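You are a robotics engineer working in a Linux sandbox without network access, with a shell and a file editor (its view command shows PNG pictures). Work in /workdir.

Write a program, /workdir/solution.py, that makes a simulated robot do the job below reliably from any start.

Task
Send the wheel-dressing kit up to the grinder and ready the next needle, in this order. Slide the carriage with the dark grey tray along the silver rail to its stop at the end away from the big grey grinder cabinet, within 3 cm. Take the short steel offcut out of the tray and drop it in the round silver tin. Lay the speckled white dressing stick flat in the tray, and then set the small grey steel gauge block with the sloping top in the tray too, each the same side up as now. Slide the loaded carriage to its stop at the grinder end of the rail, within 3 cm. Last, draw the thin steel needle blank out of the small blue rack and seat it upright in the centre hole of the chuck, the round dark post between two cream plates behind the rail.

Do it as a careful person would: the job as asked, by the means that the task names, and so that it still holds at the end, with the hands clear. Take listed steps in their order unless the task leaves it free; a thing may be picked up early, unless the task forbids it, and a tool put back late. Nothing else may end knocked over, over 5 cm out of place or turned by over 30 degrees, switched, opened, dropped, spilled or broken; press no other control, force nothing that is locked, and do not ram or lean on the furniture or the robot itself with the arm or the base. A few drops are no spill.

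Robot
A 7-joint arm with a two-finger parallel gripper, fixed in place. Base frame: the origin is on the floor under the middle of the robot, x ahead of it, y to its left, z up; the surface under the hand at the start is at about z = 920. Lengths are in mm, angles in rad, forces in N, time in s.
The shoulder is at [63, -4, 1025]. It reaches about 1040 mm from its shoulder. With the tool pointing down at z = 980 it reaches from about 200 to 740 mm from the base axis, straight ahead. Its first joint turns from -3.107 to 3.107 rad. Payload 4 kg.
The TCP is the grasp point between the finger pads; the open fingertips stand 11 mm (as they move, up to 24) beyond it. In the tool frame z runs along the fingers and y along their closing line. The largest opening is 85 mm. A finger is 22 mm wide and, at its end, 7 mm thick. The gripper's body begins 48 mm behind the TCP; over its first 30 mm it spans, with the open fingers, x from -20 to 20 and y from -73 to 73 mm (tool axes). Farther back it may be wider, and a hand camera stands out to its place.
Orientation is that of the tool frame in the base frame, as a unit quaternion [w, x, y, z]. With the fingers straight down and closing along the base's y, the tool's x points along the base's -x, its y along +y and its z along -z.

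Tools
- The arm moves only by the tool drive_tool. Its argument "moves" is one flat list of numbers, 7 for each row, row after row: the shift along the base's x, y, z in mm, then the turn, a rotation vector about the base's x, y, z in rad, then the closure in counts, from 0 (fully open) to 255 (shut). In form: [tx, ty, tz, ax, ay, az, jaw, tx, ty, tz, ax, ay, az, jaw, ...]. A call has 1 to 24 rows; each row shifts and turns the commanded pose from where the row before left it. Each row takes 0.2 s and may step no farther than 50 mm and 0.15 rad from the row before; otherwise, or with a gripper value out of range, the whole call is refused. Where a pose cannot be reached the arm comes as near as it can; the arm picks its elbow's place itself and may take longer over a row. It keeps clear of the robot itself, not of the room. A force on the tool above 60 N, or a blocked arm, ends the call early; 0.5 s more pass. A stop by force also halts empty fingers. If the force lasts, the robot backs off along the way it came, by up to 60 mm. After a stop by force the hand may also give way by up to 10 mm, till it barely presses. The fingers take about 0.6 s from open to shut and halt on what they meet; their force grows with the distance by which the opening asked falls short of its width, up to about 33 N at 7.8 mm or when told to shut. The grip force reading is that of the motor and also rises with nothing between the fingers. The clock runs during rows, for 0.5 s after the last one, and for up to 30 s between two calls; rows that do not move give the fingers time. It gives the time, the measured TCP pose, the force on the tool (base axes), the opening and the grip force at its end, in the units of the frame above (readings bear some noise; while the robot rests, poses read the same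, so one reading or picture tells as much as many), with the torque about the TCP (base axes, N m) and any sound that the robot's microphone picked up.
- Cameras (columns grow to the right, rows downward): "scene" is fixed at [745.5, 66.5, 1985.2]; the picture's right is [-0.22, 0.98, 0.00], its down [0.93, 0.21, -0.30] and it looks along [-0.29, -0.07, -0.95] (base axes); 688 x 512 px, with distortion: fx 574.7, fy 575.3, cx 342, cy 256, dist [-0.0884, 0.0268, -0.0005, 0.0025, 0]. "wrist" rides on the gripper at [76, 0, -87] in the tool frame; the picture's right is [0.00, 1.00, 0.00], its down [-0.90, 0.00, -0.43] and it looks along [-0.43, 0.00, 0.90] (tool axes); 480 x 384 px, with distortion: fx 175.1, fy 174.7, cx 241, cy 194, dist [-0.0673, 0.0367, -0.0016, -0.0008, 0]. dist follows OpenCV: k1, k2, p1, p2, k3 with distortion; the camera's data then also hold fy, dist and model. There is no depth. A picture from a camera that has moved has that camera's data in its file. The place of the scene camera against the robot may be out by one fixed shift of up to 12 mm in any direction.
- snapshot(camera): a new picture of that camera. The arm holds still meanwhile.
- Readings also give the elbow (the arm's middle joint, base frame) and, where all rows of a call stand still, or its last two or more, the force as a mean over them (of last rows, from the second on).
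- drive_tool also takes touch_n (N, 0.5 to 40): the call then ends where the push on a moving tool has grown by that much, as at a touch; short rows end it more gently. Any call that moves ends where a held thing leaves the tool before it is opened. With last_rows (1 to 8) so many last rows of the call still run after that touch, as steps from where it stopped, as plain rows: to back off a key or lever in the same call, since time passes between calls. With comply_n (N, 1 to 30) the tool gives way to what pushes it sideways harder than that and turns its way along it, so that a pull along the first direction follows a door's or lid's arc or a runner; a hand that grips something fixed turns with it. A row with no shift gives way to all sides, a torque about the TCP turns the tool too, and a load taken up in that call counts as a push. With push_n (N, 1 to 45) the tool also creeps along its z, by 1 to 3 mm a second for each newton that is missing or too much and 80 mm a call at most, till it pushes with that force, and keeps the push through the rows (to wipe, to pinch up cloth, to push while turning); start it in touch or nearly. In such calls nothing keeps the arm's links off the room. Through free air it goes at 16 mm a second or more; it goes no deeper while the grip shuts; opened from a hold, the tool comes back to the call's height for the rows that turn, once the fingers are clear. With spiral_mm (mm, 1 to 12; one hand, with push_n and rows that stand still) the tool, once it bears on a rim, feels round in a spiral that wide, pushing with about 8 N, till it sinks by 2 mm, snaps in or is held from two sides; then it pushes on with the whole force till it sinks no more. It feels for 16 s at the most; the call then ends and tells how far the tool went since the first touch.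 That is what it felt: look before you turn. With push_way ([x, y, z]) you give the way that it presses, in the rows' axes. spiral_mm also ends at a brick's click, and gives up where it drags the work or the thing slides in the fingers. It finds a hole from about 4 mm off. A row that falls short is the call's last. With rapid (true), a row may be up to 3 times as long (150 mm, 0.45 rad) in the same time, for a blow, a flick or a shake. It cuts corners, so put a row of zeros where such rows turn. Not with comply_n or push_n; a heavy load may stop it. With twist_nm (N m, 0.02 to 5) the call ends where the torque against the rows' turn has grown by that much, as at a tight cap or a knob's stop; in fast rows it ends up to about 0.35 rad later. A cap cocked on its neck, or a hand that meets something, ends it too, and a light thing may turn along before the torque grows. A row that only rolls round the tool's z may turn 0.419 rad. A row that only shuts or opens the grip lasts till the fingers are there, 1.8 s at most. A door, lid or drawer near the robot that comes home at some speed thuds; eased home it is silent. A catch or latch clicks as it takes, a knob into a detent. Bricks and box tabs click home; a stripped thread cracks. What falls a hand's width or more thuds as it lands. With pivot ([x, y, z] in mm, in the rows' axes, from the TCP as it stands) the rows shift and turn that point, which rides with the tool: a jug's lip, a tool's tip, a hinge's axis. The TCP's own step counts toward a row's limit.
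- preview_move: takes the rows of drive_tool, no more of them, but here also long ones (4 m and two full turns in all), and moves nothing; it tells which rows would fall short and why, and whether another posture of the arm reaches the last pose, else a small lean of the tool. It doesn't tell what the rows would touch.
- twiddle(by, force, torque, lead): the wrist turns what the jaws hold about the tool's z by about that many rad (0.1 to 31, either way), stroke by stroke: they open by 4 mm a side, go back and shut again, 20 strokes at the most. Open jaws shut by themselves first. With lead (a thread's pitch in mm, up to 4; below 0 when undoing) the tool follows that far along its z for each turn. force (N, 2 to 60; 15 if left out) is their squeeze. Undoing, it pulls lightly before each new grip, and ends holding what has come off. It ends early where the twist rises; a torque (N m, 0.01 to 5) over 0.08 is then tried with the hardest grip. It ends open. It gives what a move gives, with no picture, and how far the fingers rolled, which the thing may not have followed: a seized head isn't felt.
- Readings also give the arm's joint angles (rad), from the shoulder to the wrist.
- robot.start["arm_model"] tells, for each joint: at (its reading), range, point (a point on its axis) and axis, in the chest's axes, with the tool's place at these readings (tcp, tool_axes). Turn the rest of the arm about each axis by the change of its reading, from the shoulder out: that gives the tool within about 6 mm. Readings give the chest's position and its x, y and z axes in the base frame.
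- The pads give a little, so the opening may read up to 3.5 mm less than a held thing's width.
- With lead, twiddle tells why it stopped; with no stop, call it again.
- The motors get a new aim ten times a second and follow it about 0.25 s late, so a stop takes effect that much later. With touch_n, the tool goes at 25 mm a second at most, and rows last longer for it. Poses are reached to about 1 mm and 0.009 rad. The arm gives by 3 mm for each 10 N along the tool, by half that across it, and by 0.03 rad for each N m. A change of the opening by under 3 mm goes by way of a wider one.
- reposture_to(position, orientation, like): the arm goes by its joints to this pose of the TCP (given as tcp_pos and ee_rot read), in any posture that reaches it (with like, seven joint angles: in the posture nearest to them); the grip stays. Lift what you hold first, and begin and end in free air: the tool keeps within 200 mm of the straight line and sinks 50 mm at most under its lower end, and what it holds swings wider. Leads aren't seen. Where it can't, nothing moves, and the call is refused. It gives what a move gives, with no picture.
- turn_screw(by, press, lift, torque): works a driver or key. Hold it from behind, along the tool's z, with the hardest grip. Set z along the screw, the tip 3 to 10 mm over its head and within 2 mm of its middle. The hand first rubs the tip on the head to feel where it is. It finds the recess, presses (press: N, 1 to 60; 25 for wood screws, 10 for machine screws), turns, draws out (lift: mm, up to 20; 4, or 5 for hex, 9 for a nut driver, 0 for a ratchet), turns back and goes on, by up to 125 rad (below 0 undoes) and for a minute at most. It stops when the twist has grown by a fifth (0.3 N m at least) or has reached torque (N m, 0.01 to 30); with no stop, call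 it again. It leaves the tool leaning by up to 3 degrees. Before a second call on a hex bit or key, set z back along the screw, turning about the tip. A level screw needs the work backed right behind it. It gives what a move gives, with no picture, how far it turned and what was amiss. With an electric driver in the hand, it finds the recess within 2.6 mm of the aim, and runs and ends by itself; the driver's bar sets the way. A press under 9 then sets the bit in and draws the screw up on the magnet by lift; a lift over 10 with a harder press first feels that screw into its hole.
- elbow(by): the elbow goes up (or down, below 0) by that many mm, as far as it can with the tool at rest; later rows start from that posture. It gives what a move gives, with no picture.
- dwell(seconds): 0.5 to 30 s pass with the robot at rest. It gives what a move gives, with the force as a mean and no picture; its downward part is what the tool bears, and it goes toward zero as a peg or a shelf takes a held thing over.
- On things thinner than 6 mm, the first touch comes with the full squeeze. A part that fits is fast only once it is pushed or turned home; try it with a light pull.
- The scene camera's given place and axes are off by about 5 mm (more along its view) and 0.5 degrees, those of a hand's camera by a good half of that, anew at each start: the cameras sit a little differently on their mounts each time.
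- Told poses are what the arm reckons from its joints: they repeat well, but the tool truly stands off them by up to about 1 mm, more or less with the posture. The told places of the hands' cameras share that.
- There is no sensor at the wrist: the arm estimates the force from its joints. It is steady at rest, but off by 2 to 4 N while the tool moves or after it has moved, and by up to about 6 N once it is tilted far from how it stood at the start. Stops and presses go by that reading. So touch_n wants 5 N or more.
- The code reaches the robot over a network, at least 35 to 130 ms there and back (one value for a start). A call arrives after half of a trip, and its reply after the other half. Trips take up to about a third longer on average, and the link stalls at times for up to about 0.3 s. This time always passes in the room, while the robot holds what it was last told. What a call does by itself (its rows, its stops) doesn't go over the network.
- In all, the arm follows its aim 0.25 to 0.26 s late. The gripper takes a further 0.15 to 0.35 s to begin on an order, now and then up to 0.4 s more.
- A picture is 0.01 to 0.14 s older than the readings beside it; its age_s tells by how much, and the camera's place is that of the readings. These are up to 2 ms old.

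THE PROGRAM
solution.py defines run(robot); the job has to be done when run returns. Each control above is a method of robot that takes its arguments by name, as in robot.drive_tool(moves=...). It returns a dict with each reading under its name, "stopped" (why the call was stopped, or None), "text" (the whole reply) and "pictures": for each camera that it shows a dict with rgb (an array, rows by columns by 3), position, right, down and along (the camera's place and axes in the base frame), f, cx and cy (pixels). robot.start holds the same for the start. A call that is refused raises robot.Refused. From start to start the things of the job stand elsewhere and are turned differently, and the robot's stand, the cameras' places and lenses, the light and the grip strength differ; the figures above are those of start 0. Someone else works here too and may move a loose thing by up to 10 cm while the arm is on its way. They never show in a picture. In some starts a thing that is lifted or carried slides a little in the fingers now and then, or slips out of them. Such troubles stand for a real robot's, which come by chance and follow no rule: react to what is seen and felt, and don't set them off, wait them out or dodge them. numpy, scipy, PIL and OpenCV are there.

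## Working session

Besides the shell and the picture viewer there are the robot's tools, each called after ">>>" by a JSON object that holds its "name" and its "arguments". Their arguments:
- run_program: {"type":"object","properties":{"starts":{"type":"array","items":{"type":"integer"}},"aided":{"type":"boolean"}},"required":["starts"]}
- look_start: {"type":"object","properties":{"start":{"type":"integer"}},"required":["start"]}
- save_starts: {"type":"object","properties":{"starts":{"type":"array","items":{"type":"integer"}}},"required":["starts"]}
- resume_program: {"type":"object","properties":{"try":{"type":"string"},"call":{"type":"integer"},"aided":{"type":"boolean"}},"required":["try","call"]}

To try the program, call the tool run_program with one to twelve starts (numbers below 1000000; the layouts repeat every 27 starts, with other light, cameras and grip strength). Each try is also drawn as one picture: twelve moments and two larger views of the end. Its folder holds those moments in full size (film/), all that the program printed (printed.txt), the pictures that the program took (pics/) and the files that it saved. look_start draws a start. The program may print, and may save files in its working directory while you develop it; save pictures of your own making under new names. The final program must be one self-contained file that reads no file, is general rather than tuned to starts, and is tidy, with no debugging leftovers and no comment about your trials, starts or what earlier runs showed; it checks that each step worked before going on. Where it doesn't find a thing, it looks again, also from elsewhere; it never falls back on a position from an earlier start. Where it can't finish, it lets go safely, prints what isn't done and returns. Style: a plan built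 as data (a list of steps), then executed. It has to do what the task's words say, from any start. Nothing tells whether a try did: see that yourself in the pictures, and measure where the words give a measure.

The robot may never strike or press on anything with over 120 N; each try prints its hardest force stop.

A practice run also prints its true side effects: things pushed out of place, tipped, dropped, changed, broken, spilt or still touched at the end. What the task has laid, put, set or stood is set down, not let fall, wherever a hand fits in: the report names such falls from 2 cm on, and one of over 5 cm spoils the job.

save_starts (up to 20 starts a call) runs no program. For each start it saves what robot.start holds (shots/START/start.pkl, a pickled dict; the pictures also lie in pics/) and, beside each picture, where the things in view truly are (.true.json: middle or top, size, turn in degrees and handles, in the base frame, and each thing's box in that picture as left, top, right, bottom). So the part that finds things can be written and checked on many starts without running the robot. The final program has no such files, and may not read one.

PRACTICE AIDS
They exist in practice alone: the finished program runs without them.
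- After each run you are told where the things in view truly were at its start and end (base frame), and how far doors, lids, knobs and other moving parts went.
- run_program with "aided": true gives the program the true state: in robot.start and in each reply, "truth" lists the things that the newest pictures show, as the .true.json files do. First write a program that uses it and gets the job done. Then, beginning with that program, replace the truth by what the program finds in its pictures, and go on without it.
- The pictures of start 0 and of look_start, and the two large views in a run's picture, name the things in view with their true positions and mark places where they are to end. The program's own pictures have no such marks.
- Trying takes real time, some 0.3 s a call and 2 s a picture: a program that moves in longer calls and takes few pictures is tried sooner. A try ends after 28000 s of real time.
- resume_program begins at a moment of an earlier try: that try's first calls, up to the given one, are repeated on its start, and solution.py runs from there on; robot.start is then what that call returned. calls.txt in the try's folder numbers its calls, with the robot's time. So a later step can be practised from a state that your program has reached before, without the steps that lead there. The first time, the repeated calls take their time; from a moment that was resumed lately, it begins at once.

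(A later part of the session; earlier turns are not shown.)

>>> {"name": "run_program", "arguments": {"starts": [2012,2013,2014,2015,2016,2017,2018,2019,2020,2021,2022,2023]}}

```text
start 2012: the program ran to its end; ended at 325 s after 140 calls; force stops 0; side effects: none; picture: runs/043_start2012/film.png
truly, at the start (base frame, mm): shuttle carriage middle [583.0, -100.0, 978.0], slid to 250.0 (shut 0.0, open 600.0); steel offcut middle [580.0, -120.0, 986.0], turned 0.0 degrees; scrap tin middle [414.0, -152.0, 945.0], turned 44.0 degrees; white dressing stick middle [454.0, 126.0, 932.0], turned -93.0 degrees; shuttle tray top [581.0, -100.0, 984.0], turned -90.0 degrees; angle gauge block middle [462.0, 439.0, 932.0], turned 47.0 degrees; needle blank middle [366.0, -3.0, 986.0], turned -90.0 degrees; index chuck bore top [685.0, 167.0, 1000.0], turned -90.0 degrees; speed switch middle [165.0, -373.0, 1100.0], turned to 0.0 degrees (shut 0.0, open 90.0); coolant switch middle [66.0, -336.0, 1100.0], turned to 0.0 degrees (shut 0.0, open 90.0); mode switch middle [165.0, -373.0, 1000.0], turned to 0.0 degrees (shut 0.0, open 90.0); blue needle rack middle [400.0, -1.0, 942.0], turned 0.0 degrees; main switch middle [-135.0, -260.0, 1100.0], turned to 90.0 degrees (shut 0.0, open 90.0)
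truly, at the end (base frame, mm): shuttle carriage middle [583.0, -350.0, 978.0], slid to -0.0 (shut 0.0, open 600.0); steel offcut middle [416.0, -149.0, 927.0], turned -89.0 degrees; scrap tin middle [414.0, -152.0, 945.0], turned 44.0 degrees; white dressing stick middle [562.0, -327.0, 996.0], turned -90.0 degrees; shuttle tray top [581.0, -350.0, 984.0], turned -90.0 degrees; angle gauge block middle [593.0, -426.0, 996.0], turned 90.0 degrees; needle blank middle [686.0, 167.0, 1059.0], turned -68.0 degrees; index chuck bore top [685.0, 167.0, 1000.0], turned -90.0 degrees; blue needle rack middle [401.0, 0.0, 942.0], turned -1.0 degrees; index chuck middle [685.0, 167.0, 1006.0], turned to 0.0 degrees (shut 0.0, open 240.0); needle pallet middle [710.0, -21.0, 1176.0], turned -91.0 degrees; needle pallet middle [710.0, -22.0, 1135.0], turned -90.0 degrees; needle pallet middle [711.0, -23.0, 1155.0], turned -90.0 degrees; needle pallet middle [711.0, -22.0, 1196.0], turned -90.0 degrees; needle pallet middle [711.0, -21.0, 1114.0], turned -91.0 degrees; needle pallet middle [710.0, -23.0, 1094.0], turned -90.0 degrees
truly, parts that move: shuttle carriage slides from 0 (shut) to 600 (open) mm: 250 at the start, -0 to 600 on the way, -0 at the end; speed switch turns from 0 (shut) to 90 (open) degrees: 0 at the start, 0 to 0 on the way, 0 at the end; coolant switch turns from 0 (shut) to 90 (open) degrees: 0 at the start, 0 to 0 on the way, 0 at the end; mode switch turns from 0 (shut) to 90 (open) degrees: 0 at the start, 0 to 0 on the way, 0 at the end; main switch turns from 0 (shut) to 90 (open) degrees: 90 at the start, 90 to 90 on the way, 90 at the end; start button slides from 0 (shut) to 4 (open) mm: -0 at the start, -0 to -0 on the way, -0 at the end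; index chuck turns from 0 (shut) to 240 (open) degrees: 0 at the start, 0 to 0 on the way, 0 at the end; white index wheel turns from 0 (shut) to 240 (open) degrees: 0 at the start, 0 to 0 on the way, 0 at the end
Done: look over the bench
Done: slide the carriage to its stop away from the grinder
Done: drop the offcut in the tin
Done: lay the dressing stick in the tray
Done: set the gauge block in the tray
Done: slide the carriage to its stop at the grinder
Done: seat the needle in the chuck
Done: take the hand away

start 2013: the program ran to its end; ended at 378 s after 175 calls; force stops 0; side effects: none; picture: runs/043_start2013/film.png
truly, at the start (base frame, mm): shuttle carriage middle [583.0, -50.0, 978.0], slid to 250.0 (shut 0.0, open 600.0); steel offcut middle [580.0, -70.0, 986.0], turned 0.0 degrees; scrap tin middle [451.0, -202.0, 945.0], turned 79.0 degrees; white dressing stick middle [421.0, 480.0, 932.0], turned -158.0 degrees; shuttle tray top [581.0, -50.0, 984.0], turned -90.0 degrees; angle gauge block middle [411.0, 313.0, 932.0], turned -130.0 degrees; needle blank middle [366.0, 103.0, 986.0], turned -90.0 degrees; index chuck bore top [685.0, 217.0, 1000.0], turned -90.0 degrees; blue needle rack middle [400.0, 105.0, 942.0], turned 0.0 degrees
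truly, at the end (base frame, mm): shuttle carriage middle [583.0, -300.0, 978.0], slid to -0.0 (shut 0.0, open 600.0); steel offcut middle [449.0, -203.0, 927.0], turned -88.0 degrees; scrap tin middle [451.0, -202.0, 945.0], turned 79.0 degrees; white dressing stick middle [562.0, -277.0, 996.0], turned -90.0 degrees; shuttle tray top [581.0, -300.0, 984.0], turned -90.0 degrees; angle gauge block middle [591.0, -380.0, 996.0], turned -90.0 degrees; needle blank middle [683.0, 217.0, 1059.0], turned -89.0 degrees; index chuck bore top [685.0, 217.0, 1000.0], turned -90.0 degrees; blue needle rack middle [400.0, 105.0, 942.0], turned 0.0 degrees; index chuck middle [685.0, 217.0, 1006.0], turned to 0.0 degrees (shut 0.0, open 240.0); needle pallet middle [710.0, 29.0, 1176.0], turned -91.0 degrees; needle pallet middle [710.0, 28.0, 1135.0], turned -90.0 degrees; needle pallet middle [711.0, 27.0, 1155.0], turned -90.0 degrees; needle pallet middle [711.0, 28.0, 1196.0], turned -90.0 degrees; needle pallet middle [711.0, 29.0, 1114.0], turned -91.0 degrees; needle pallet middle [710.0, 27.0, 1094.0], turned -90.0 degrees
truly, parts that move: shuttle carriage slides from 0 (shut) to 600 (open) mm: 250 at the start, -0 to 600 on the way, -0 at the end; index chuck turns from 0 (shut) to 240 (open) degrees: 0 at the start, 0 to 0 on the way, 0 at the end; white index wheel turns from 0 (shut) to 240 (open) degrees: 0 at the start, 0 to 0 on the way, 0 at the end; speed switch turns from 0 (shut) to 90 (open) degrees: 0 at the start, 0 to 0 on the way, 0 at the end; mode switch turns from 0 (shut) to 90 (open) degrees: 0 at the start, 0 to 0 on the way, 0 at the end; start button slides from 0 (shut) to 4 (open) mm: -0 at the start, -0 to -0 on the way, -0 at the end; coolant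 switch turns from 0 (shut) to 90 (open) degrees: 0 at the start, 0 to 0 on the way, 0 at the end; stop button slides from 0 (shut) to 4 (open) mm: -0 at the start, -0 to -0 on the way, -0 at the end
Done: look over the bench
Done: slide the carriage to its stop away from the grinder
drop the offcut in the tin: the offcut slipped out of the fingers
Done: drop the offcut in the tin
Done: lay the dressing stick in the tray
Done: set the gauge block in the tray
Done: slide the carriage to its stop at the grinder
Done: seat the needle in the chuck
Done: take the hand away

start 2014: the program ran to its end; ended at 434 s after 222 calls; force stops 0; side effects: none; picture: runs/043_start2014/film.png
truly, at the start (base frame, mm): shuttle carriage middle [583.0, -100.0, 978.0], slid to 250.0 (shut 0.0, open 600.0); steel offcut middle [580.0, -120.0, 986.0], turned 0.0 degrees; scrap tin middle [342.0, -146.0, 945.0], turned 21.0 degrees; white dressing stick middle [374.0, 254.0, 932.0], turned -13.0 degrees; shuttle tray top [581.0, -100.0, 984.0], turned -90.0 degrees; angle gauge block middle [312.0, 425.0, 932.0], turned 171.0 degrees; needle blank middle [366.0, 61.0, 986.0], turned -90.0 degrees; index chuck bore top [685.0, 167.0, 1000.0], turned -90.0 degrees; blue needle rack middle [400.0, 63.0, 942.0], turned 0.0 degrees; needle pallet middle [710.0, -21.0, 1176.0], turned -91.0 degrees; needle pallet middle [711.0, -22.0, 1196.0], turned -90.0 degrees; needle pallet middle [711.0, -23.0, 1155.0], turned -90.0 degrees; needle pallet middle [710.0, -22.0, 1135.0], turned -90.0 degrees; needle pallet middle [711.0, -21.0, 1114.0], turned -91.0 degrees; needle pallet middle [711.0, -22.0, 1073.0], turned -90.0 degrees; needle pallet middle [710.0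, -21.0, 1053.0], turned -91.0 degrees
truly, at the end (base frame, mm): shuttle carriage middle [583.0, -350.0, 978.0], slid to -0.0 (shut 0.0, open 600.0); steel offcut middle [348.0, -146.0, 927.0], turned -91.0 degrees; scrap tin middle [342.0, -146.0, 945.0], turned 21.0 degrees; white dressing stick middle [558.0, -324.0, 996.0], turned -90.0 degrees; shuttle tray top [581.0, -350.0, 984.0], turned -90.0 degrees; angle gauge block middle [590.0, -427.0, 996.0], turned 90.0 degrees; needle blank middle [687.0, 168.0, 1059.0], turned -81.0 degrees; index chuck bore top [685.0, 167.0, 1000.0], turned -90.0 degrees; blue needle rack middle [401.0, 64.0, 942.0], turned -1.0 degrees; index chuck middle [685.0, 167.0, 1006.0], turned to 0.0 degrees (shut 0.0, open 240.0); needle pallet middle [710.0, -21.0, 1176.0], turned -91.0 degrees; needle pallet middle [710.0, -22.0, 1135.0], turned -90.0 degrees; needle pallet middle [711.0, -23.0, 1155.0], turned -90.0 degrees; needle pallet middle [711.0, -22.0, 1196.0], turned -90.0 degrees; needle pallet middle [711.0, -21.0, 1114.0], turned -91.0 degrees; white index wheel middle [654.0, 368.0, 975.0], turned to 0.0 degrees (shut 0.0, open 240.0)
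truly, parts that move: shuttle carriage slides from 0 (shut) to 600 (open) mm: 250 at the start, -0 to 600 on the way, -0 at the end; index chuck turns from 0 (shut) to 240 (open) degrees: 0 at the start, 0 to 0 on the way, 0 at the end; white index wheel turns from 0 (shut) to 240 (open) degrees: 0 at the start, 0 to 0 on the way, 0 at the end; speed switch turns from 0 (shut) to 90 (open) degrees: 0 at the start, 0 to 0 on the way, 0 at the end; mode switch turns from 0 (shut) to 90 (open) degrees: 0 at the start, 0 to 0 on the way, 0 at the end; start button slides from 0 (shut) to 4 (open) mm: -0 at the start, -0 to -0 on the way, -0 at the end; coolant switch turns from 0 (shut) to 90 (open) degrees: 0 at the start, 0 to 0 on the way, 0 at the end; stop button slides from 0 (shut) to 4 (open) mm: -0 at the start, -0 to -0 on the way, -0 at the end
Done: look over the bench
Done: slide the carriage to its stop away from the grinder
Done: drop the offcut in the tin
Done: lay the dressing stick in the tray
Done: set the gauge block in the tray
Done: slide the carriage to its stop at the grinder
seat the needle in the chuck: the needle slid in the fingers and did not come out of the rack
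Done: seat the needle in the chuck
Done: take the hand away

start 2015: the program ran to its end; ended at 335 s after 143 calls; force stops 0; side effects: none; picture: runs/043_start2015/film.png
truly, at the start (base frame, mm): shuttle carriage middle [583.0, -100.0, 978.0], slid to 250.0 (shut 0.0, open 600.0); steel offcut middle [580.0, -120.0, 986.0], turned 0.0 degrees; scrap tin middle [478.0, -133.0, 945.0], turned 24.0 degrees; white dressing stick middle [446.0, 448.0, 932.0], turned -77.0 degrees; shuttle tray top [581.0, -100.0, 984.0], turned -90.0 degrees; angle gauge block middle [459.0, 591.0, 932.0], turned 3.0 degrees; needle blank middle [406.0, 98.0, 986.0], turned -90.0 degrees; index chuck bore top [685.0, 167.0, 1000.0], turned -90.0 degrees; speed switch middle [165.0, -373.0, 1100.0], turned to 0.0 degrees (shut 0.0, open 90.0); mode switch middle [165.0, -373.0, 1000.0], turned to 0.0 degrees (shut 0.0, open 90.0); blue needle rack middle [440.0, 100.0, 942.0], turned 0.0 degrees; needle pallet middle [710.0, -21.0, 1176.0], turned -91.0 degrees; needle pallet middle [711.0, -22.0, 1196.0], turned -90.0 degrees; needle pallet middle [711.0, -23.0, 1155.0], turned -90.0 degrees; needle pallet middle [710.0, -22.0, 1135.0], turned -90.0 degrees; needle pallet middle [711.0, -21.0, 1114.0], turned -91.0 degrees
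truly, at the end (base frame, mm): shuttle carriage middle [583.0, -350.0, 978.0], slid to -0.0 (shut 0.0, open 600.0); steel offcut middle [480.0, -133.0, 927.0], turned -91.0 degrees; scrap tin middle [478.0, -133.0, 945.0], turned 24.0 degrees; white dressing stick middle [560.0, -328.0, 996.0], turned -90.0 degrees; shuttle tray top [581.0, -350.0, 984.0], turned -90.0 degrees; angle gauge block middle [572.0, -437.0, 996.0], turned -91.0 degrees; needle blank middle [684.0, 165.0, 1059.0], turned -91.0 degrees; index chuck bore top [685.0, 167.0, 1000.0], turned -90.0 degrees; blue needle rack middle [440.0, 100.0, 942.0], turned 0.0 degrees; index chuck middle [685.0, 167.0, 1006.0], turned to 0.0 degrees (shut 0.0, open 240.0); needle pallet middle [710.0, -21.0, 1176.0], turned -91.0 degrees; needle pallet middle [710.0, -22.0, 1135.0], turned -90.0 degrees; needle pallet middle [711.0, -23.0, 1155.0], turned -90.0 degrees; needle pallet middle [711.0, -22.0, 1196.0], turned -90.0 degrees; needle pallet middle [711.0, -21.0, 1114.0], turned -91.0 degrees; needle pallet middle [710.0, -23.0, 1094.0], turned -90.0 degrees
truly, parts that move: shuttle carriage slides from 0 (shut) to 600 (open) mm: 250 at the start, -0 to 600 on the way, -0 at the end; speed switch turns from 0 (shut) to 90 (open) degrees: 0 at the start, 0 to 0 on the way, 0 at the end; mode switch turns from 0 (shut) to 90 (open) degrees: 0 at the start, 0 to 0 on the way, 0 at the end; start button slides from 0 (shut) to 4 (open) mm: -0 at the start, -0 to -0 on the way, -0 at the end; index chuck turns from 0 (shut) to 240 (open) degrees: 0 at the start, 0 to 0 on the way, 0 at the end; white index wheel turns from 0 (shut) to 240 (open) degrees: 0 at the start, 0 to 0 on the way, 0 at the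 end
Done: look over the bench
Done: slide the carriage to its stop away from the grinder
Done: drop the offcut in the tin
Done: lay the dressing stick in the tray
Done: set the gauge block in the tray
Done: slide the carriage to its stop at the grinder
Done: seat the needle in the chuck
Done: take the hand away

start 2016: the program ran to its end; ended at 314 s after 143 calls; force stops 0; side effects: none; picture: runs/043_start2016/film.png
truly, at the start (base frame, mm): shuttle carriage middle [583.0, -100.0, 978.0], slid to 250.0 (shut 0.0, open 600.0); steel offcut middle [580.0, -120.0, 986.0], turned 0.0 degrees; scrap tin middle [398.0, -315.0, 945.0], turned 50.0 degrees; white dressing stick middle [374.0, 405.0, 932.0], turned 62.0 degrees; shuttle tray top [581.0, -100.0, 984.0], turned -90.0 degrees; angle gauge block middle [467.0, 328.0, 932.0], turned -109.0 degrees; needle blank middle [366.0, 21.0, 986.0], turned -90.0 degrees; index chuck bore top [685.0, 167.0, 1000.0], turned -90.0 degrees; blue needle rack middle [400.0, 23.0, 942.0], turned 0.0 degrees; needle pallet middle [710.0, -21.0, 1176.0], turned -91.0 degrees; needle pallet middle [711.0, -22.0, 1196.0], turned -90.0 degrees; needle pallet middle [711.0, -23.0, 1155.0], turned -90.0 degrees; needle pallet middle [710.0, -22.0, 1135.0], turned -90.0 degrees; index chuck middle [685.0, 167.0, 1006.0], turned to 0.0 degrees (shut 0.0, open 240.0); needle pallet middle [711.0, -21.0, 1114.0], turned -91.0 degrees; needle pallet middle [710.0, -23.0, 1094.0], turned -90.0 degrees
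truly, at the end (base frame, mm): shuttle carriage middle [583.0, -350.0, 978.0], slid to -0.0 (shut 0.0, open 600.0); steel offcut middle [401.0, -314.0, 927.0], turned -91.0 degrees; scrap tin middle [398.0, -315.0, 945.0], turned 50.0 degrees; white dressing stick middle [560.0, -326.0, 996.0], turned 90.0 degrees; shuttle tray top [581.0, -350.0, 984.0], turned -90.0 degrees; angle gauge block middle [592.0, -428.0, 996.0], turned -90.0 degrees; needle blank middle [683.0, 166.0, 1059.0], turned -78.0 degrees; index chuck bore top [685.0, 167.0, 1000.0], turned -90.0 degrees; blue needle rack middle [400.0, 23.0, 942.0], turned 0.0 degrees; index chuck middle [685.0, 167.0, 1006.0], turned to 0.0 degrees (shut 0.0, open 240.0); needle pallet middle [710.0, -21.0, 1176.0], turned -91.0 degrees; needle pallet middle [710.0, -22.0, 1135.0], turned -90.0 degrees; needle pallet middle [711.0, -23.0, 1155.0], turned -90.0 degrees; needle pallet middle [711.0, -22.0, 1196.0], turned -90.0 degrees; needle pallet middle [711.0, -21.0, 1114.0], turned -91.0 degrees; needle pallet middle [710.0, -23.0, 1094.0], turned -90.0 degrees
truly, parts that move: shuttle carriage slides from 0 (shut) to 600 (open) mm: 250 at the start, -0 to 600 on the way, -0 at the end; index chuck turns from 0 (shut) to 240 (open) degrees: 0 at the start, 0 to 0 on the way, 0 at the end; white index wheel turns from 0 (shut) to 240 (open) degrees: 0 at the start, 0 to 0 on the way, 0 at the end; speed switch turns from 0 (shut) to 90 (open) degrees: 0 at the start, 0 to 0 on the way, 0 at the end; mode switch turns from 0 (shut) to 90 (open) degrees: 0 at the start, 0 to 0 on the way, 0 at the end; start button slides from 0 (shut) to 4 (open) mm: -0 at the start, -0 to -0 on the way, -0 at the end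; coolant switch turns from 0 (shut) to 90 (open) degrees: 0 at the start, 0 to 0 on the way, 0 at the end; lamp switch turns from 0 (shut) to 90 (open) degrees: 90 at the start, 90 to 90 on the way, 90 at the end
Done: look over the bench
Done: slide the carriage to its stop away from the grinder
Done: drop the offcut in the tin
Done: lay the dressing stick in the tray
Done: set the gauge block in the tray
Done: slide the carriage to its stop at the grinder
Done: seat the needle in the chuck
Done: take the hand away

start 2017: the program ran to its end; ended at 342 s after 143 calls; force stops 0; side effects: none; picture: runs/043_start2017/film.png
truly, at the start (base frame, mm): shuttle carriage middle [583.0, -50.0, 978.0], slid to 250.0 (shut 0.0, open 600.0); steel offcut middle [580.0, -70.0, 986.0], turned 0.0 degrees; scrap tin middle [348.0, 69.0, 945.0], turned 72.0 degrees; white dressing stick middle [322.0, 359.0, 932.0], turned 136.0 degrees; shuttle tray top [581.0, -50.0, 984.0], turned -90.0 degrees; angle gauge block middle [365.0, 484.0, 932.0], turned -111.0 degrees; needle blank middle [366.0, 208.0, 986.0], turned -90.0 degrees; index chuck bore top [685.0, 217.0, 1000.0], turned -90.0 degrees; start button middle [163.0, -328.0, 1220.0], slid to -0.0 (shut 0.0, open 4.0); speed switch middle [165.0, -323.0, 1100.0], turned to 0.0 degrees (shut 0.0, open 90.0); mode switch middle [165.0, -323.0, 1000.0], turned to 0.0 degrees (shut 0.0, open 90.0); needle pallet middle [711.0, 28.0, 1196.0], turned -90.0 degrees; needle pallet middle [710.0, 29.0, 1176.0], turned -91.0 degrees; needle pallet middle [711.0, 27.0, 1155.0], turned -90.0 degrees; needle pallet middle [710.0, 28.0, 1135.0], turned -90.0 degrees; needle pallet middle [711.0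, 29.0, 1114.0], turned -91.0 degrees
truly, at the end (base frame, mm): shuttle carriage middle [583.0, -300.0, 978.0], slid to -0.0 (shut 0.0, open 600.0); steel offcut middle [350.0, 69.0, 927.0], turned -91.0 degrees; scrap tin middle [348.0, 69.0, 945.0], turned 72.0 degrees; white dressing stick middle [562.0, -278.0, 996.0], turned 90.0 degrees; shuttle tray top [581.0, -300.0, 984.0], turned -90.0 degrees; angle gauge block middle [593.0, -378.0, 996.0], turned -90.0 degrees; needle blank middle [683.0, 216.0, 1059.0], turned -106.0 degrees; index chuck bore top [685.0, 217.0, 1000.0], turned -90.0 degrees; blue needle rack middle [400.0, 210.0, 942.0], turned 0.0 degrees; index chuck middle [685.0, 217.0, 1006.0], turned to 0.0 degrees (shut 0.0, open 240.0); needle pallet middle [710.0, 29.0, 1176.0], turned -91.0 degrees; needle pallet middle [710.0, 28.0, 1135.0], turned -90.0 degrees; needle pallet middle [711.0, 27.0, 1155.0], turned -90.0 degrees; needle pallet middle [711.0, 28.0, 1196.0], turned -90.0 degrees; needle pallet middle [711.0, 29.0, 1114.0], turned -91.0 degrees; needle pallet middle [710.0, 27.0, 1094.0], turned -90.0 degrees
truly, parts that move: shuttle carriage slides from 0 (shut) to 600 (open) mm: 250 at the start, -0 to 600 on the way, -0 at the end; start button slides from 0 (shut) to 4 (open) mm: -0 at the start, -0 to -0 on the way, -0 at the end; speed switch turns from 0 (shut) to 90 (open) degrees: 0 at the start, 0 to 0 on the way, 0 at the end; mode switch turns from 0 (shut) to 90 (open) degrees: 0 at the start, 0 to 0 on the way, 0 at the end; stop button slides from 0 (shut) to 4 (open) mm: -0 at the start, -0 to -0 on the way, -0 at the end; coolant switch turns from 0 (shut) to 90 (open) degrees: 0 at the start, 0 to 0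 on the way, 0 at the end; index chuck turns from 0 (shut) to 240 (open) degrees: 0 at the start, 0 to 0 on the way, 0 at the end; white index wheel turns from 0 (shut) to 240 (open) degrees: 0 at the start, 0 to 0 on the way, 0 at the end
Done: look over the bench
Done: slide the carriage to its stop away from the grinder
Done: drop the offcut in the tin
Done: lay the dressing stick in the tray
Done: set the gauge block in the tray
Done: slide the carriage to its stop at the grinder
Done: seat the needle in the chuck
Done: take the hand away

start 2018: the program ran to its end; ended at 307 s after 138 calls; force stops 0; side effects: none; picture: runs/043_start2018/film.png
truly, at the start (base frame, mm): shuttle carriage middle [583.0, -50.0, 978.0], slid to 250.0 (shut 0.0, open 600.0); steel offcut middle [580.0, -70.0, 986.0], turned 0.0 degrees; scrap tin middle [487.0, 39.0, 945.0], turned -65.0 degrees; white dressing stick middle [443.0, 329.0, 932.0], turned -21.0 degrees; shuttle tray top [581.0, -50.0, 984.0], turned -90.0 degrees; angle gauge block middle [390.0, 506.0, 932.0], turned -180.0 degrees; needle blank middle [420.0, 148.0, 986.0], turned -90.0 degrees; index chuck bore top [685.0, 217.0, 1000.0], turned -90.0 degrees; blue needle rack middle [454.0, 150.0, 942.0], turned 0.0 degrees; needle pallet middle [710.0, 29.0, 1176.0], turned -90.0 degrees; needle pallet middle [711.0, 28.0, 1196.0], turned -90.0 degrees; needle pallet middle [710.0, 28.0, 1135.0], turned -90.0 degrees; needle pallet middle [711.0, 29.0, 1114.0], turned -91.0 degrees; needle pallet middle [711.0, 28.0, 1073.0], turned -90.0 degrees; needle pallet middle [710.0, 29.0, 1053.0], turned -90.0 degrees; needle pallet middle [711.0, 27.0, 1033.0], turned -90.0 degrees
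truly, at the end (base frame, mm): shuttle carriage middle [583.0, -300.0, 978.0], slid to -0.0 (shut 0.0, open 600.0); steel offcut middle [489.0, 38.0, 927.0], turned -89.0 degrees; scrap tin middle [487.0, 39.0, 945.0], turned -65.0 degrees; white dressing stick middle [560.0, -276.0, 996.0], turned -90.0 degrees; shuttle tray top [581.0, -300.0, 984.0], turned -90.0 degrees; angle gauge block middle [592.0, -378.0, 996.0], turned 90.0 degrees; needle blank middle [684.0, 217.0, 1059.0], turned -92.0 degrees; index chuck bore top [685.0, 217.0, 1000.0], turned -90.0 degrees; blue needle rack middle [454.0, 150.0, 942.0], turned 0.0 degrees; index chuck middle [685.0, 217.0, 1006.0], turned to 0.0 degrees (shut 0.0, open 240.0); needle pallet middle [710.0, 29.0, 1176.0], turned -90.0 degrees; needle pallet middle [710.0, 28.0, 1135.0], turned -90.0 degrees; needle pallet middle [711.0, 27.0, 1155.0], turned -89.0 degrees; needle pallet middle [711.0, 28.0, 1196.0], turned -90.0 degrees; needle pallet middle [711.0, 29.0, 1114.0], turned -91.0 degrees; needle pallet middle [710.0, 27.0, 1094.0], turned -90.0 degrees
truly, parts that move: shuttle carriage slides from 0 (shut) to 600 (open) mm: 250 at the start, -0 to 600 on the way, -0 at the end; index chuck turns from 0 (shut) to 240 (open) degrees: 0 at the start, 0 to 0 on the way, 0 at the end; white index wheel turns from 0 (shut) to 240 (open) degrees: 0 at the start, 0 to 0 on the way, 0 at the end; speed switch turns from 0 (shut) to 90 (open) degrees: 0 at the start, 0 to 0 on the way, 0 at the end; mode switch turns from 0 (shut) to 90 (open) degrees: 0 at the start, 0 to 0 on the way, 0 at the end; start button slides from 0 (shut) to 4 (open) mm: -0 at the start, -0 to -0 on the way, -0 at the end
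Done: look over the bench
Done: slide the carriage to its stop away from the grinder
Done: drop the offcut in the tin
Done: lay the dressing stick in the tray
Done: set the gauge block in the tray
Done: slide the carriage to its stop at the grinder
Done: seat the needle in the chuck
Done: take the hand away

start 2019: the program ran to its end; ended at 334 s after 145 calls; force stops 0; side effects: none; picture: runs/043_start2019/film.png
truly, at the start (base frame, mm): shuttle carriage middle [633.0, -150.0, 978.0], slid to 250.0 (shut 0.0, open 600.0); steel offcut middle [630.0, -170.0, 986.0], turned 0.0 degrees; scrap tin middle [519.0, -350.0, 945.0], turned -78.0 degrees; white dressing stick middle [334.0, 312.0, 932.0], turned -92.0 degrees; shuttle tray top [631.0, -150.0, 984.0], turned -90.0 degrees; angle gauge block middle [527.0, 413.0, 932.0], turned 7.0 degrees; needle blank middle [416.0, 18.0, 986.0], turned -90.0 degrees; index chuck bore top [735.0, 117.0, 1000.0], turned -90.0 degrees; blue needle rack middle [450.0, 20.0, 942.0], turned 0.0 degrees; needle pallet middle [761.0, -72.0, 1196.0], turned -90.0 degrees; needle pallet middle [760.0, -71.0, 1176.0], turned -91.0 degrees; needle pallet middle [761.0, -73.0, 1155.0], turned -90.0 degrees; needle pallet middle [760.0, -72.0, 1135.0], turned -90.0 degrees; needle pallet middle [761.0, -71.0, 1114.0], turned -91.0 degrees; needle pallet middle [760.0, -73.0, 1094.0], turned -90.0 degrees; needle pallet middle [761.0, -72.0, 1073.0], turned -90.0 degrees
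truly, at the end (base frame, mm): shuttle carriage middle [633.0, -400.0, 978.0], slid to -0.0 (shut 0.0, open 600.0); steel offcut middle [521.0, -349.0, 927.0], turned -86.0 degrees; scrap tin middle [519.0, -350.0, 945.0], turned -78.0 degrees; white dressing stick middle [610.0, -378.0, 996.0], turned -90.0 degrees; shuttle tray top [631.0, -400.0, 984.0], turned -90.0 degrees; angle gauge block middle [640.0, -484.0, 996.0], turned -90.0 degrees; needle blank middle [735.0, 115.0, 1059.0], turned -81.0 degrees; index chuck bore top [735.0, 117.0, 1000.0], turned -90.0 degrees; blue needle rack middle [450.0, 20.0, 942.0], turned 0.0 degrees; index chuck middle [735.0, 117.0, 1006.0], turned to 0.0 degrees (shut 0.0, open 240.0); needle pallet middle [760.0, -71.0, 1176.0], turned -91.0 degrees; needle pallet middle [760.0, -72.0, 1135.0], turned -90.0 degrees; needle pallet middle [761.0, -73.0, 1155.0], turned -90.0 degrees; needle pallet middle [761.0, -72.0, 1196.0], turned -90.0 degrees; needle pallet middle [761.0, -71.0, 1114.0], turned -91.0 degrees; needle pallet middle [760.0, -73.0, 1094.0], turned -90.0 degrees
truly, parts that move: shuttle carriage slides from 0 (shut) to 600 (open) mm: 250 at the start, -0 to 600 on the way, -0 at the end; index chuck turns from 0 (shut) to 240 (open) degrees: 0 at the start, 0 to 0 on the way, 0 at the end; white index wheel turns from 0 (shut) to 240 (open) degrees: 0 at the start, 0 to 0 on the way, 0 at the end; speed switch turns from 0 (shut) to 90 (open) degrees: 0 at the start, 0 to 0 on the way, 0 at the end; mode switch turns from 0 (shut) to 90 (open) degrees: 0 at the start, 0 to 0 on the way, 0 at the end; coolant switch turns from 0 (shut) to 90 (open) degrees: 0 at the start, 0 to 0 on the way, 0 at the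 end; loading hatch slides from 0 (shut) to 390 (open) mm: 0 at the start, 0 to 0 on the way, 0 at the end
Done: look over the bench
Done: slide the carriage to its stop away from the grinder
Done: drop the offcut in the tin
Done: lay the dressing stick in the tray
Done: set the gauge block in the tray
Done: slide the carriage to its stop at the grinder
Done: seat the needle in the chuck
Done: take the hand away

start 2020: the program ran to its end; ended at 474 s after 195 calls; force stops 0; side effects: none; picture: runs/043_start2020/film.png
truly, at the start (base frame, mm): shuttle carriage middle [583.0, -100.0, 978.0], slid to 250.0 (shut 0.0, open 600.0); steel offcut middle [580.0, -120.0, 986.0], turned 0.0 degrees; scrap tin middle [420.0, -308.0, 945.0], turned -153.0 degrees; white dressing stick middle [400.0, 75.0, 932.0], turned 177.0 degrees; shuttle tray top [581.0, -100.0, 984.0], turned -90.0 degrees; angle gauge block middle [325.0, 139.0, 932.0], turned -32.0 degrees; needle blank middle [366.0, 18.0, 986.0], turned -90.0 degrees; index chuck bore top [685.0, 167.0, 1000.0], turned -90.0 degrees; start button middle [163.0, -378.0, 1220.0], slid to -0.0 (shut 0.0, open 4.0); mode switch middle [165.0, -373.0, 1000.0], turned to 0.0 degrees (shut 0.0, open 90.0); coolant switch middle [66.0, -336.0, 1100.0], turned to 0.0 degrees (shut 0.0, open 90.0); blue needle rack middle [400.0, 20.0, 942.0], turned 0.0 degrees; sponge middle [672.0, -381.0, 936.0]; needle pallet middle [710.0, -21.0, 1176.0], turned -91.0 degrees; needle pallet middle [711.0, -22.0, 1196.0], turned -90.0 degrees; needle pallet middle [711.0, -23.0, 1155.0], turned -90.0 degrees
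truly, at the end (base frame, mm): shuttle carriage middle [583.0, -350.0, 978.0], slid to -0.0 (shut 0.0, open 600.0); steel offcut middle [424.0, -308.0, 927.0], turned -90.0 degrees; scrap tin middle [420.0, -308.0, 945.0], turned -153.0 degrees; white dressing stick middle [560.0, -328.0, 996.0], turned -90.0 degrees; shuttle tray top [581.0, -350.0, 984.0], turned -90.0 degrees; angle gauge block middle [590.0, -430.0, 996.0], turned -90.0 degrees; needle blank middle [683.0, 167.0, 1059.0], turned -78.0 degrees; index chuck bore top [685.0, 167.0, 1000.0], turned -90.0 degrees; blue needle rack middle [401.0, 21.0, 942.0], turned -1.0 degrees; index chuck middle [685.0, 167.0, 1006.0], turned to 0.0 degrees (shut 0.0, open 240.0); needle pallet middle [710.0, -21.0, 1176.0], turned -91.0 degrees; needle pallet middle [710.0, -22.0, 1135.0], turned -90.0 degrees; needle pallet middle [711.0, -23.0, 1155.0], turned -90.0 degrees; needle pallet middle [711.0, -22.0, 1196.0], turned -90.0 degrees; needle pallet middle [711.0, -21.0, 1114.0], turned -91.0 degrees; needle pallet middle [710.0, -23.0, 1094.0], turned -90.0 degrees
truly, parts that move: shuttle carriage slides from 0 (shut) to 600 (open) mm: 250 at the start, -0 to 600 on the way, -0 at the end; start button slides from 0 (shut) to 4 (open) mm: -0 at the start, -0 to -0 on the way, -0 at the end; mode switch turns from 0 (shut) to 90 (open) degrees: 0 at the start, 0 to 0 on the way, 0 at the end; coolant switch turns from 0 (shut) to 90 (open) degrees: 0 at the start, 0 to 0 on the way, 0 at the end; speed switch turns from 0 (shut) to 90 (open) degrees: 0 at the start, 0 to 0 on the way, 0 at the end; index chuck turns from 0 (shut) to 240 (open) degrees: 0 at the start, 0 to 0 on the way, 0 at the end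; white index wheel turns from 0 (shut) to 240 (open) degrees: 0 at the start, 0 to 0 on the way, 0 at the end; lamp switch turns from 0 (shut) to 90 (open) degrees: 90 at the start, 90 to 90 on the way, 90 at the end
Done: look over the bench
Done: slide the carriage to its stop away from the grinder
Done: drop the offcut in the tin
lay the dressing stick in the tray: the dressing stick slipped out of the fingers
lay the dressing stick in the tray: the dressing stick slipped out of the fingers
Done: lay the dressing stick in the tray
set the gauge block in the tray: the gauge block slipped out of the fingers
set the gauge block in the tray: the gauge block slipped out of the fingers
Done: set the gauge block in the tray
Done: slide the carriage to its stop at the grinder
Done: seat the needle in the chuck
Done: take the hand away

start 2021: the program ran to its end; ended at 443 s after 230 calls; force stops 0; side effects: none; picture: runs/043_start2021/film.png
truly, at the start (base frame, mm): shuttle carriage middle [633.0, -100.0, 978.0], slid to 250.0 (shut 0.0, open 600.0); steel offcut middle [630.0, -120.0, 986.0], turned 0.0 degrees; scrap tin middle [538.0, 16.0, 945.0], turned -83.0 degrees; white dressing stick middle [404.0, 300.0, 932.0], turned 65.0 degrees; shuttle tray top [631.0, -100.0, 984.0], turned -90.0 degrees; angle gauge block middle [392.0, 428.0, 932.0], turned 95.0 degrees; needle blank middle [416.0, 136.0, 986.0], turned -90.0 degrees; index chuck bore top [735.0, 167.0, 1000.0], turned -90.0 degrees; blue needle rack middle [450.0, 138.0, 942.0], turned 0.0 degrees
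truly, at the end (base frame, mm): shuttle carriage middle [633.0, -350.0, 978.0], slid to -0.0 (shut 0.0, open 600.0); steel offcut middle [541.0, 17.0, 927.0], turned 90.0 degrees; scrap tin middle [538.0, 16.0, 945.0], turned -83.0 degrees; white dressing stick middle [612.0, -325.0, 996.0], turned 90.0 degrees; shuttle tray top [631.0, -350.0, 984.0], turned -90.0 degrees; angle gauge block middle [642.0, -428.0, 996.0], turned 90.0 degrees; needle blank middle [734.0, 166.0, 1059.0], turned -96.0 degrees; index chuck bore top [735.0, 167.0, 1000.0], turned -90.0 degrees; blue needle rack middle [451.0, 138.0, 942.0], turned -1.0 degrees; index chuck middle [735.0, 167.0, 1006.0], turned to 0.0 degrees (shut 0.0, open 240.0); needle pallet middle [760.0, -21.0, 1176.0], turned -91.0 degrees; needle pallet middle [760.0, -22.0, 1135.0], turned -90.0 degrees; needle pallet middle [761.0, -23.0, 1155.0], turned -90.0 degrees; needle pallet middle [761.0, -22.0, 1196.0], turned -90.0 degrees; needle pallet middle [761.0, -21.0, 1114.0], turned -91.0 degrees; needle pallet middle [760.0, -23.0, 1094.0], turned -90.0 degrees
truly, parts that move: shuttle carriage slides from 0 (shut) to 600 (open) mm: 250 at the start, -0 to 600 on the way, -0 at the end; index chuck turns from 0 (shut) to 240 (open) degrees: 0 at the start, 0 to 0 on the way, 0 at the end; white index wheel turns from 0 (shut) to 240 (open) degrees: 0 at the start, 0 to 0 on the way, 0 at the end; speed switch turns from 0 (shut) to 90 (open) degrees: 0 at the start, 0 to 0 on the way, 0 at the end; mode switch turns from 0 (shut) to 90 (open) degrees: 0 at the start, 0 to 0 on the way, 0 at the end; start button slides from 0 (shut) to 4 (open) mm: -0 at the start, -0 to -0 on the way, -0 at the end
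Done: look over the bench
Done: slide the carriage to its stop away from the grinder
drop the offcut in the tin: the offcut slipped out of the fingers
drop the offcut in the tin: the offcut slipped out of the fingers
Done: drop the offcut in the tin
Done: lay the dressing stick in the tray
Done: set the gauge block in the tray
slide the carriage to its stop at the grinder: the fingers met something behind the tray
Done: slide the carriage to its stop at the grinder
Done: seat the needle in the chuck
Done: take the hand away

start 2022: the program ran to its end; ended at 305 s after 140 calls; force stops 0; side effects: none; picture: runs/043_start2022/film.png
truly, at the start (base frame, mm): shuttle carriage middle [583.0, -150.0, 978.0], slid to 250.0 (shut 0.0, open 600.0); steel offcut middle [580.0, -170.0, 986.0], turned 0.0 degrees; scrap tin middle [452.0, -229.0, 945.0], turned -150.0 degrees; white dressing stick middle [353.0, 103.0, 932.0], turned 38.0 degrees; shuttle tray top [581.0, -150.0, 984.0], turned -90.0 degrees; angle gauge block middle [440.0, 411.0, 932.0], turned -108.0 degrees; needle blank middle [366.0, 8.0, 986.0], turned -90.0 degrees; index chuck bore top [685.0, 117.0, 1000.0], turned -90.0 degrees; white index wheel middle [654.0, 318.0, 975.0], turned to 0.0 degrees (shut 0.0, open 240.0); blue needle rack middle [400.0, 10.0, 942.0], turned 0.0 degrees; banded card pack middle [402.0, 595.0, 957.0], turned -90.0 degrees; index chuck middle [685.0, 117.0, 1006.0], turned to 0.0 degrees (shut 0.0, open 240.0); card holder middle [400.0, 595.0, 950.0], turned -90.0 degrees
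truly, at the end (base frame, mm): shuttle carriage middle [583.0, -400.0, 978.0], slid to -0.0 (shut 0.0, open 600.0); steel offcut middle [455.0, -227.0, 927.0], turned -90.0 degrees; scrap tin middle [452.0, -229.0, 945.0], turned -150.0 degrees; white dressing stick middle [560.0, -376.0, 996.0], turned 89.0 degrees; shuttle tray top [581.0, -400.0, 984.0], turned -90.0 degrees; angle gauge block middle [588.0, -478.0, 996.0], turned -90.0 degrees; needle blank middle [683.0, 117.0, 1059.0], turned -81.0 degrees; index chuck bore top [685.0, 117.0, 1000.0], turned -90.0 degrees; blue needle rack middle [402.0, 10.0, 942.0], turned 0.0 degrees; index chuck middle [685.0, 117.0, 1006.0], turned to 0.0 degrees (shut 0.0, open 240.0); needle pallet middle [710.0, -71.0, 1176.0], turned -91.0 degrees; needle pallet middle [710.0, -72.0, 1135.0], turned -90.0 degrees; needle pallet middle [711.0, -73.0, 1155.0], turned -90.0 degrees; needle pallet middle [711.0, -72.0, 1196.0], turned -90.0 degrees; needle pallet middle [711.0, -71.0, 1114.0], turned -91.0 degrees; white index wheel middle [654.0, 318.0, 975.0], turned to 0.0 degrees (shut 0.0, open 240.0)
truly, parts that move: shuttle carriage slides from 0 (shut) to 600 (open) mm: 250 at the start, -0 to 600 on the way, -0 at the end; white index wheel turns from 0 (shut) to 240 (open) degrees: 0 at the start, 0 to 0 on the way, 0 at the end; index chuck turns from 0 (shut) to 240 (open) degrees: 0 at the start, 0 to 0 on the way, 0 at the end; speed switch turns from 0 (shut) to 90 (open) degrees: 0 at the start, 0 to 0 on the way, 0 at the end; mode switch turns from 0 (shut) to 90 (open) degrees: 0 at the start, 0 to 0 on the way, 0 at the end; coolant switch turns from 0 (shut) to 90 (open) degrees: 0 at the start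, 0 to 0 on the way, 0 at the end
Done: look over the bench
Done: slide the carriage to its stop away from the grinder
Done: drop the offcut in the tin
Done: lay the dressing stick in the tray
Done: set the gauge block in the tray
Done: slide the carriage to its stop at the grinder
Done: seat the needle in the chuck
Done: take the hand away

start 2023: the program ran to its end; ended at 343 s after 142 calls; force stops 0; side effects: none; picture: runs/043_start2023/film.png
truly, at the start (base frame, mm): shuttle carriage middle [633.0, -100.0, 978.0], slid to 250.0 (shut 0.0, open 600.0); steel offcut middle [630.0, -120.0, 986.0], turned 0.0 degrees; scrap tin middle [530.0, -178.0, 945.0], turned -176.0 degrees; white dressing stick middle [487.0, 285.0, 932.0], turned -26.0 degrees; shuttle tray top [631.0, -100.0, 984.0], turned -90.0 degrees; angle gauge block middle [376.0, 236.0, 932.0], turned 156.0 degrees; needle blank middle [416.0, 162.0, 986.0], turned -90.0 degrees; index chuck bore top [735.0, 167.0, 1000.0], turned -90.0 degrees; start button middle [213.0, -378.0, 1220.0], slid to -0.0 (shut 0.0, open 4.0); speed switch middle [215.0, -373.0, 1100.0], turned to 0.0 degrees (shut 0.0, open 90.0); mode switch middle [215.0, -373.0, 1000.0], turned to 0.0 degrees (shut 0.0, open 90.0); blue needle rack middle [450.0, 164.0, 942.0], turned 0.0 degrees
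truly, at the end (base frame, mm): shuttle carriage middle [633.0, -350.0, 978.0], slid to -0.0 (shut 0.0, open 600.0); steel offcut middle [532.0, -177.0, 926.0], turned -91.0 degrees; scrap tin middle [530.0, -178.0, 945.0], turned -176.0 degrees; white dressing stick middle [611.0, -326.0, 996.0], turned -90.0 degrees; shuttle tray top [631.0, -350.0, 984.0], turned -90.0 degrees; angle gauge block middle [644.0, -428.0, 996.0], turned -91.0 degrees; needle blank middle [735.0, 167.0, 1059.0], turned -101.0 degrees; index chuck bore top [735.0, 167.0, 1000.0], turned -90.0 degrees; blue needle rack middle [450.0, 164.0, 942.0], turned 0.0 degrees; index chuck middle [735.0, 167.0, 1006.0], turned to 0.0 degrees (shut 0.0, open 240.0); needle pallet middle [760.0, -21.0, 1176.0], turned -91.0 degrees; needle pallet middle [760.0, -22.0, 1135.0], turned -90.0 degrees; needle pallet middle [761.0, -23.0, 1155.0], turned -90.0 degrees; needle pallet middle [761.0, -22.0, 1196.0], turned -90.0 degrees; needle pallet middle [761.0, -21.0, 1114.0], turned -91.0 degrees; needle pallet middle [760.0, -23.0, 1094.0], turned -90.0 degrees
truly, parts that move: shuttle carriage slides from 0 (shut) to 600 (open) mm: 250 at the start, -0 to 600 on the way, -0 at the end; start button slides from 0 (shut) to 4 (open) mm: -0 at the start, -0 to -0 on the way, -0 at the end; speed switch turns from 0 (shut) to 90 (open) degrees: 0 at the start, 0 to 0 on the way, 0 at the end; mode switch turns from 0 (shut) to 90 (open) degrees: 0 at the start, 0 to 0 on the way, 0 at the end; coolant switch turns from 0 (shut) to 90 (open) degrees: 0 at the start, 0 to 0 on the way, 0 at the end; index chuck turns from 0 (shut) to 240 (open) degrees: 0 at the start, 0 to 0 on the way, 0 at the end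; white index wheel turns from 0 (shut) to 240 (open) degrees: 0 at the start, 0 to 0 on the way, 0 at the end
Done: look over the bench
Done: slide the carriage to its stop away from the grinder
Done: drop the offcut in the tin
Done: lay the dressing stick in the tray
Done: set the gauge block in the tray
Done: slide the carriage to its stop at the grinder
Done: seat the needle in the chuck
Done: take the hand away
```

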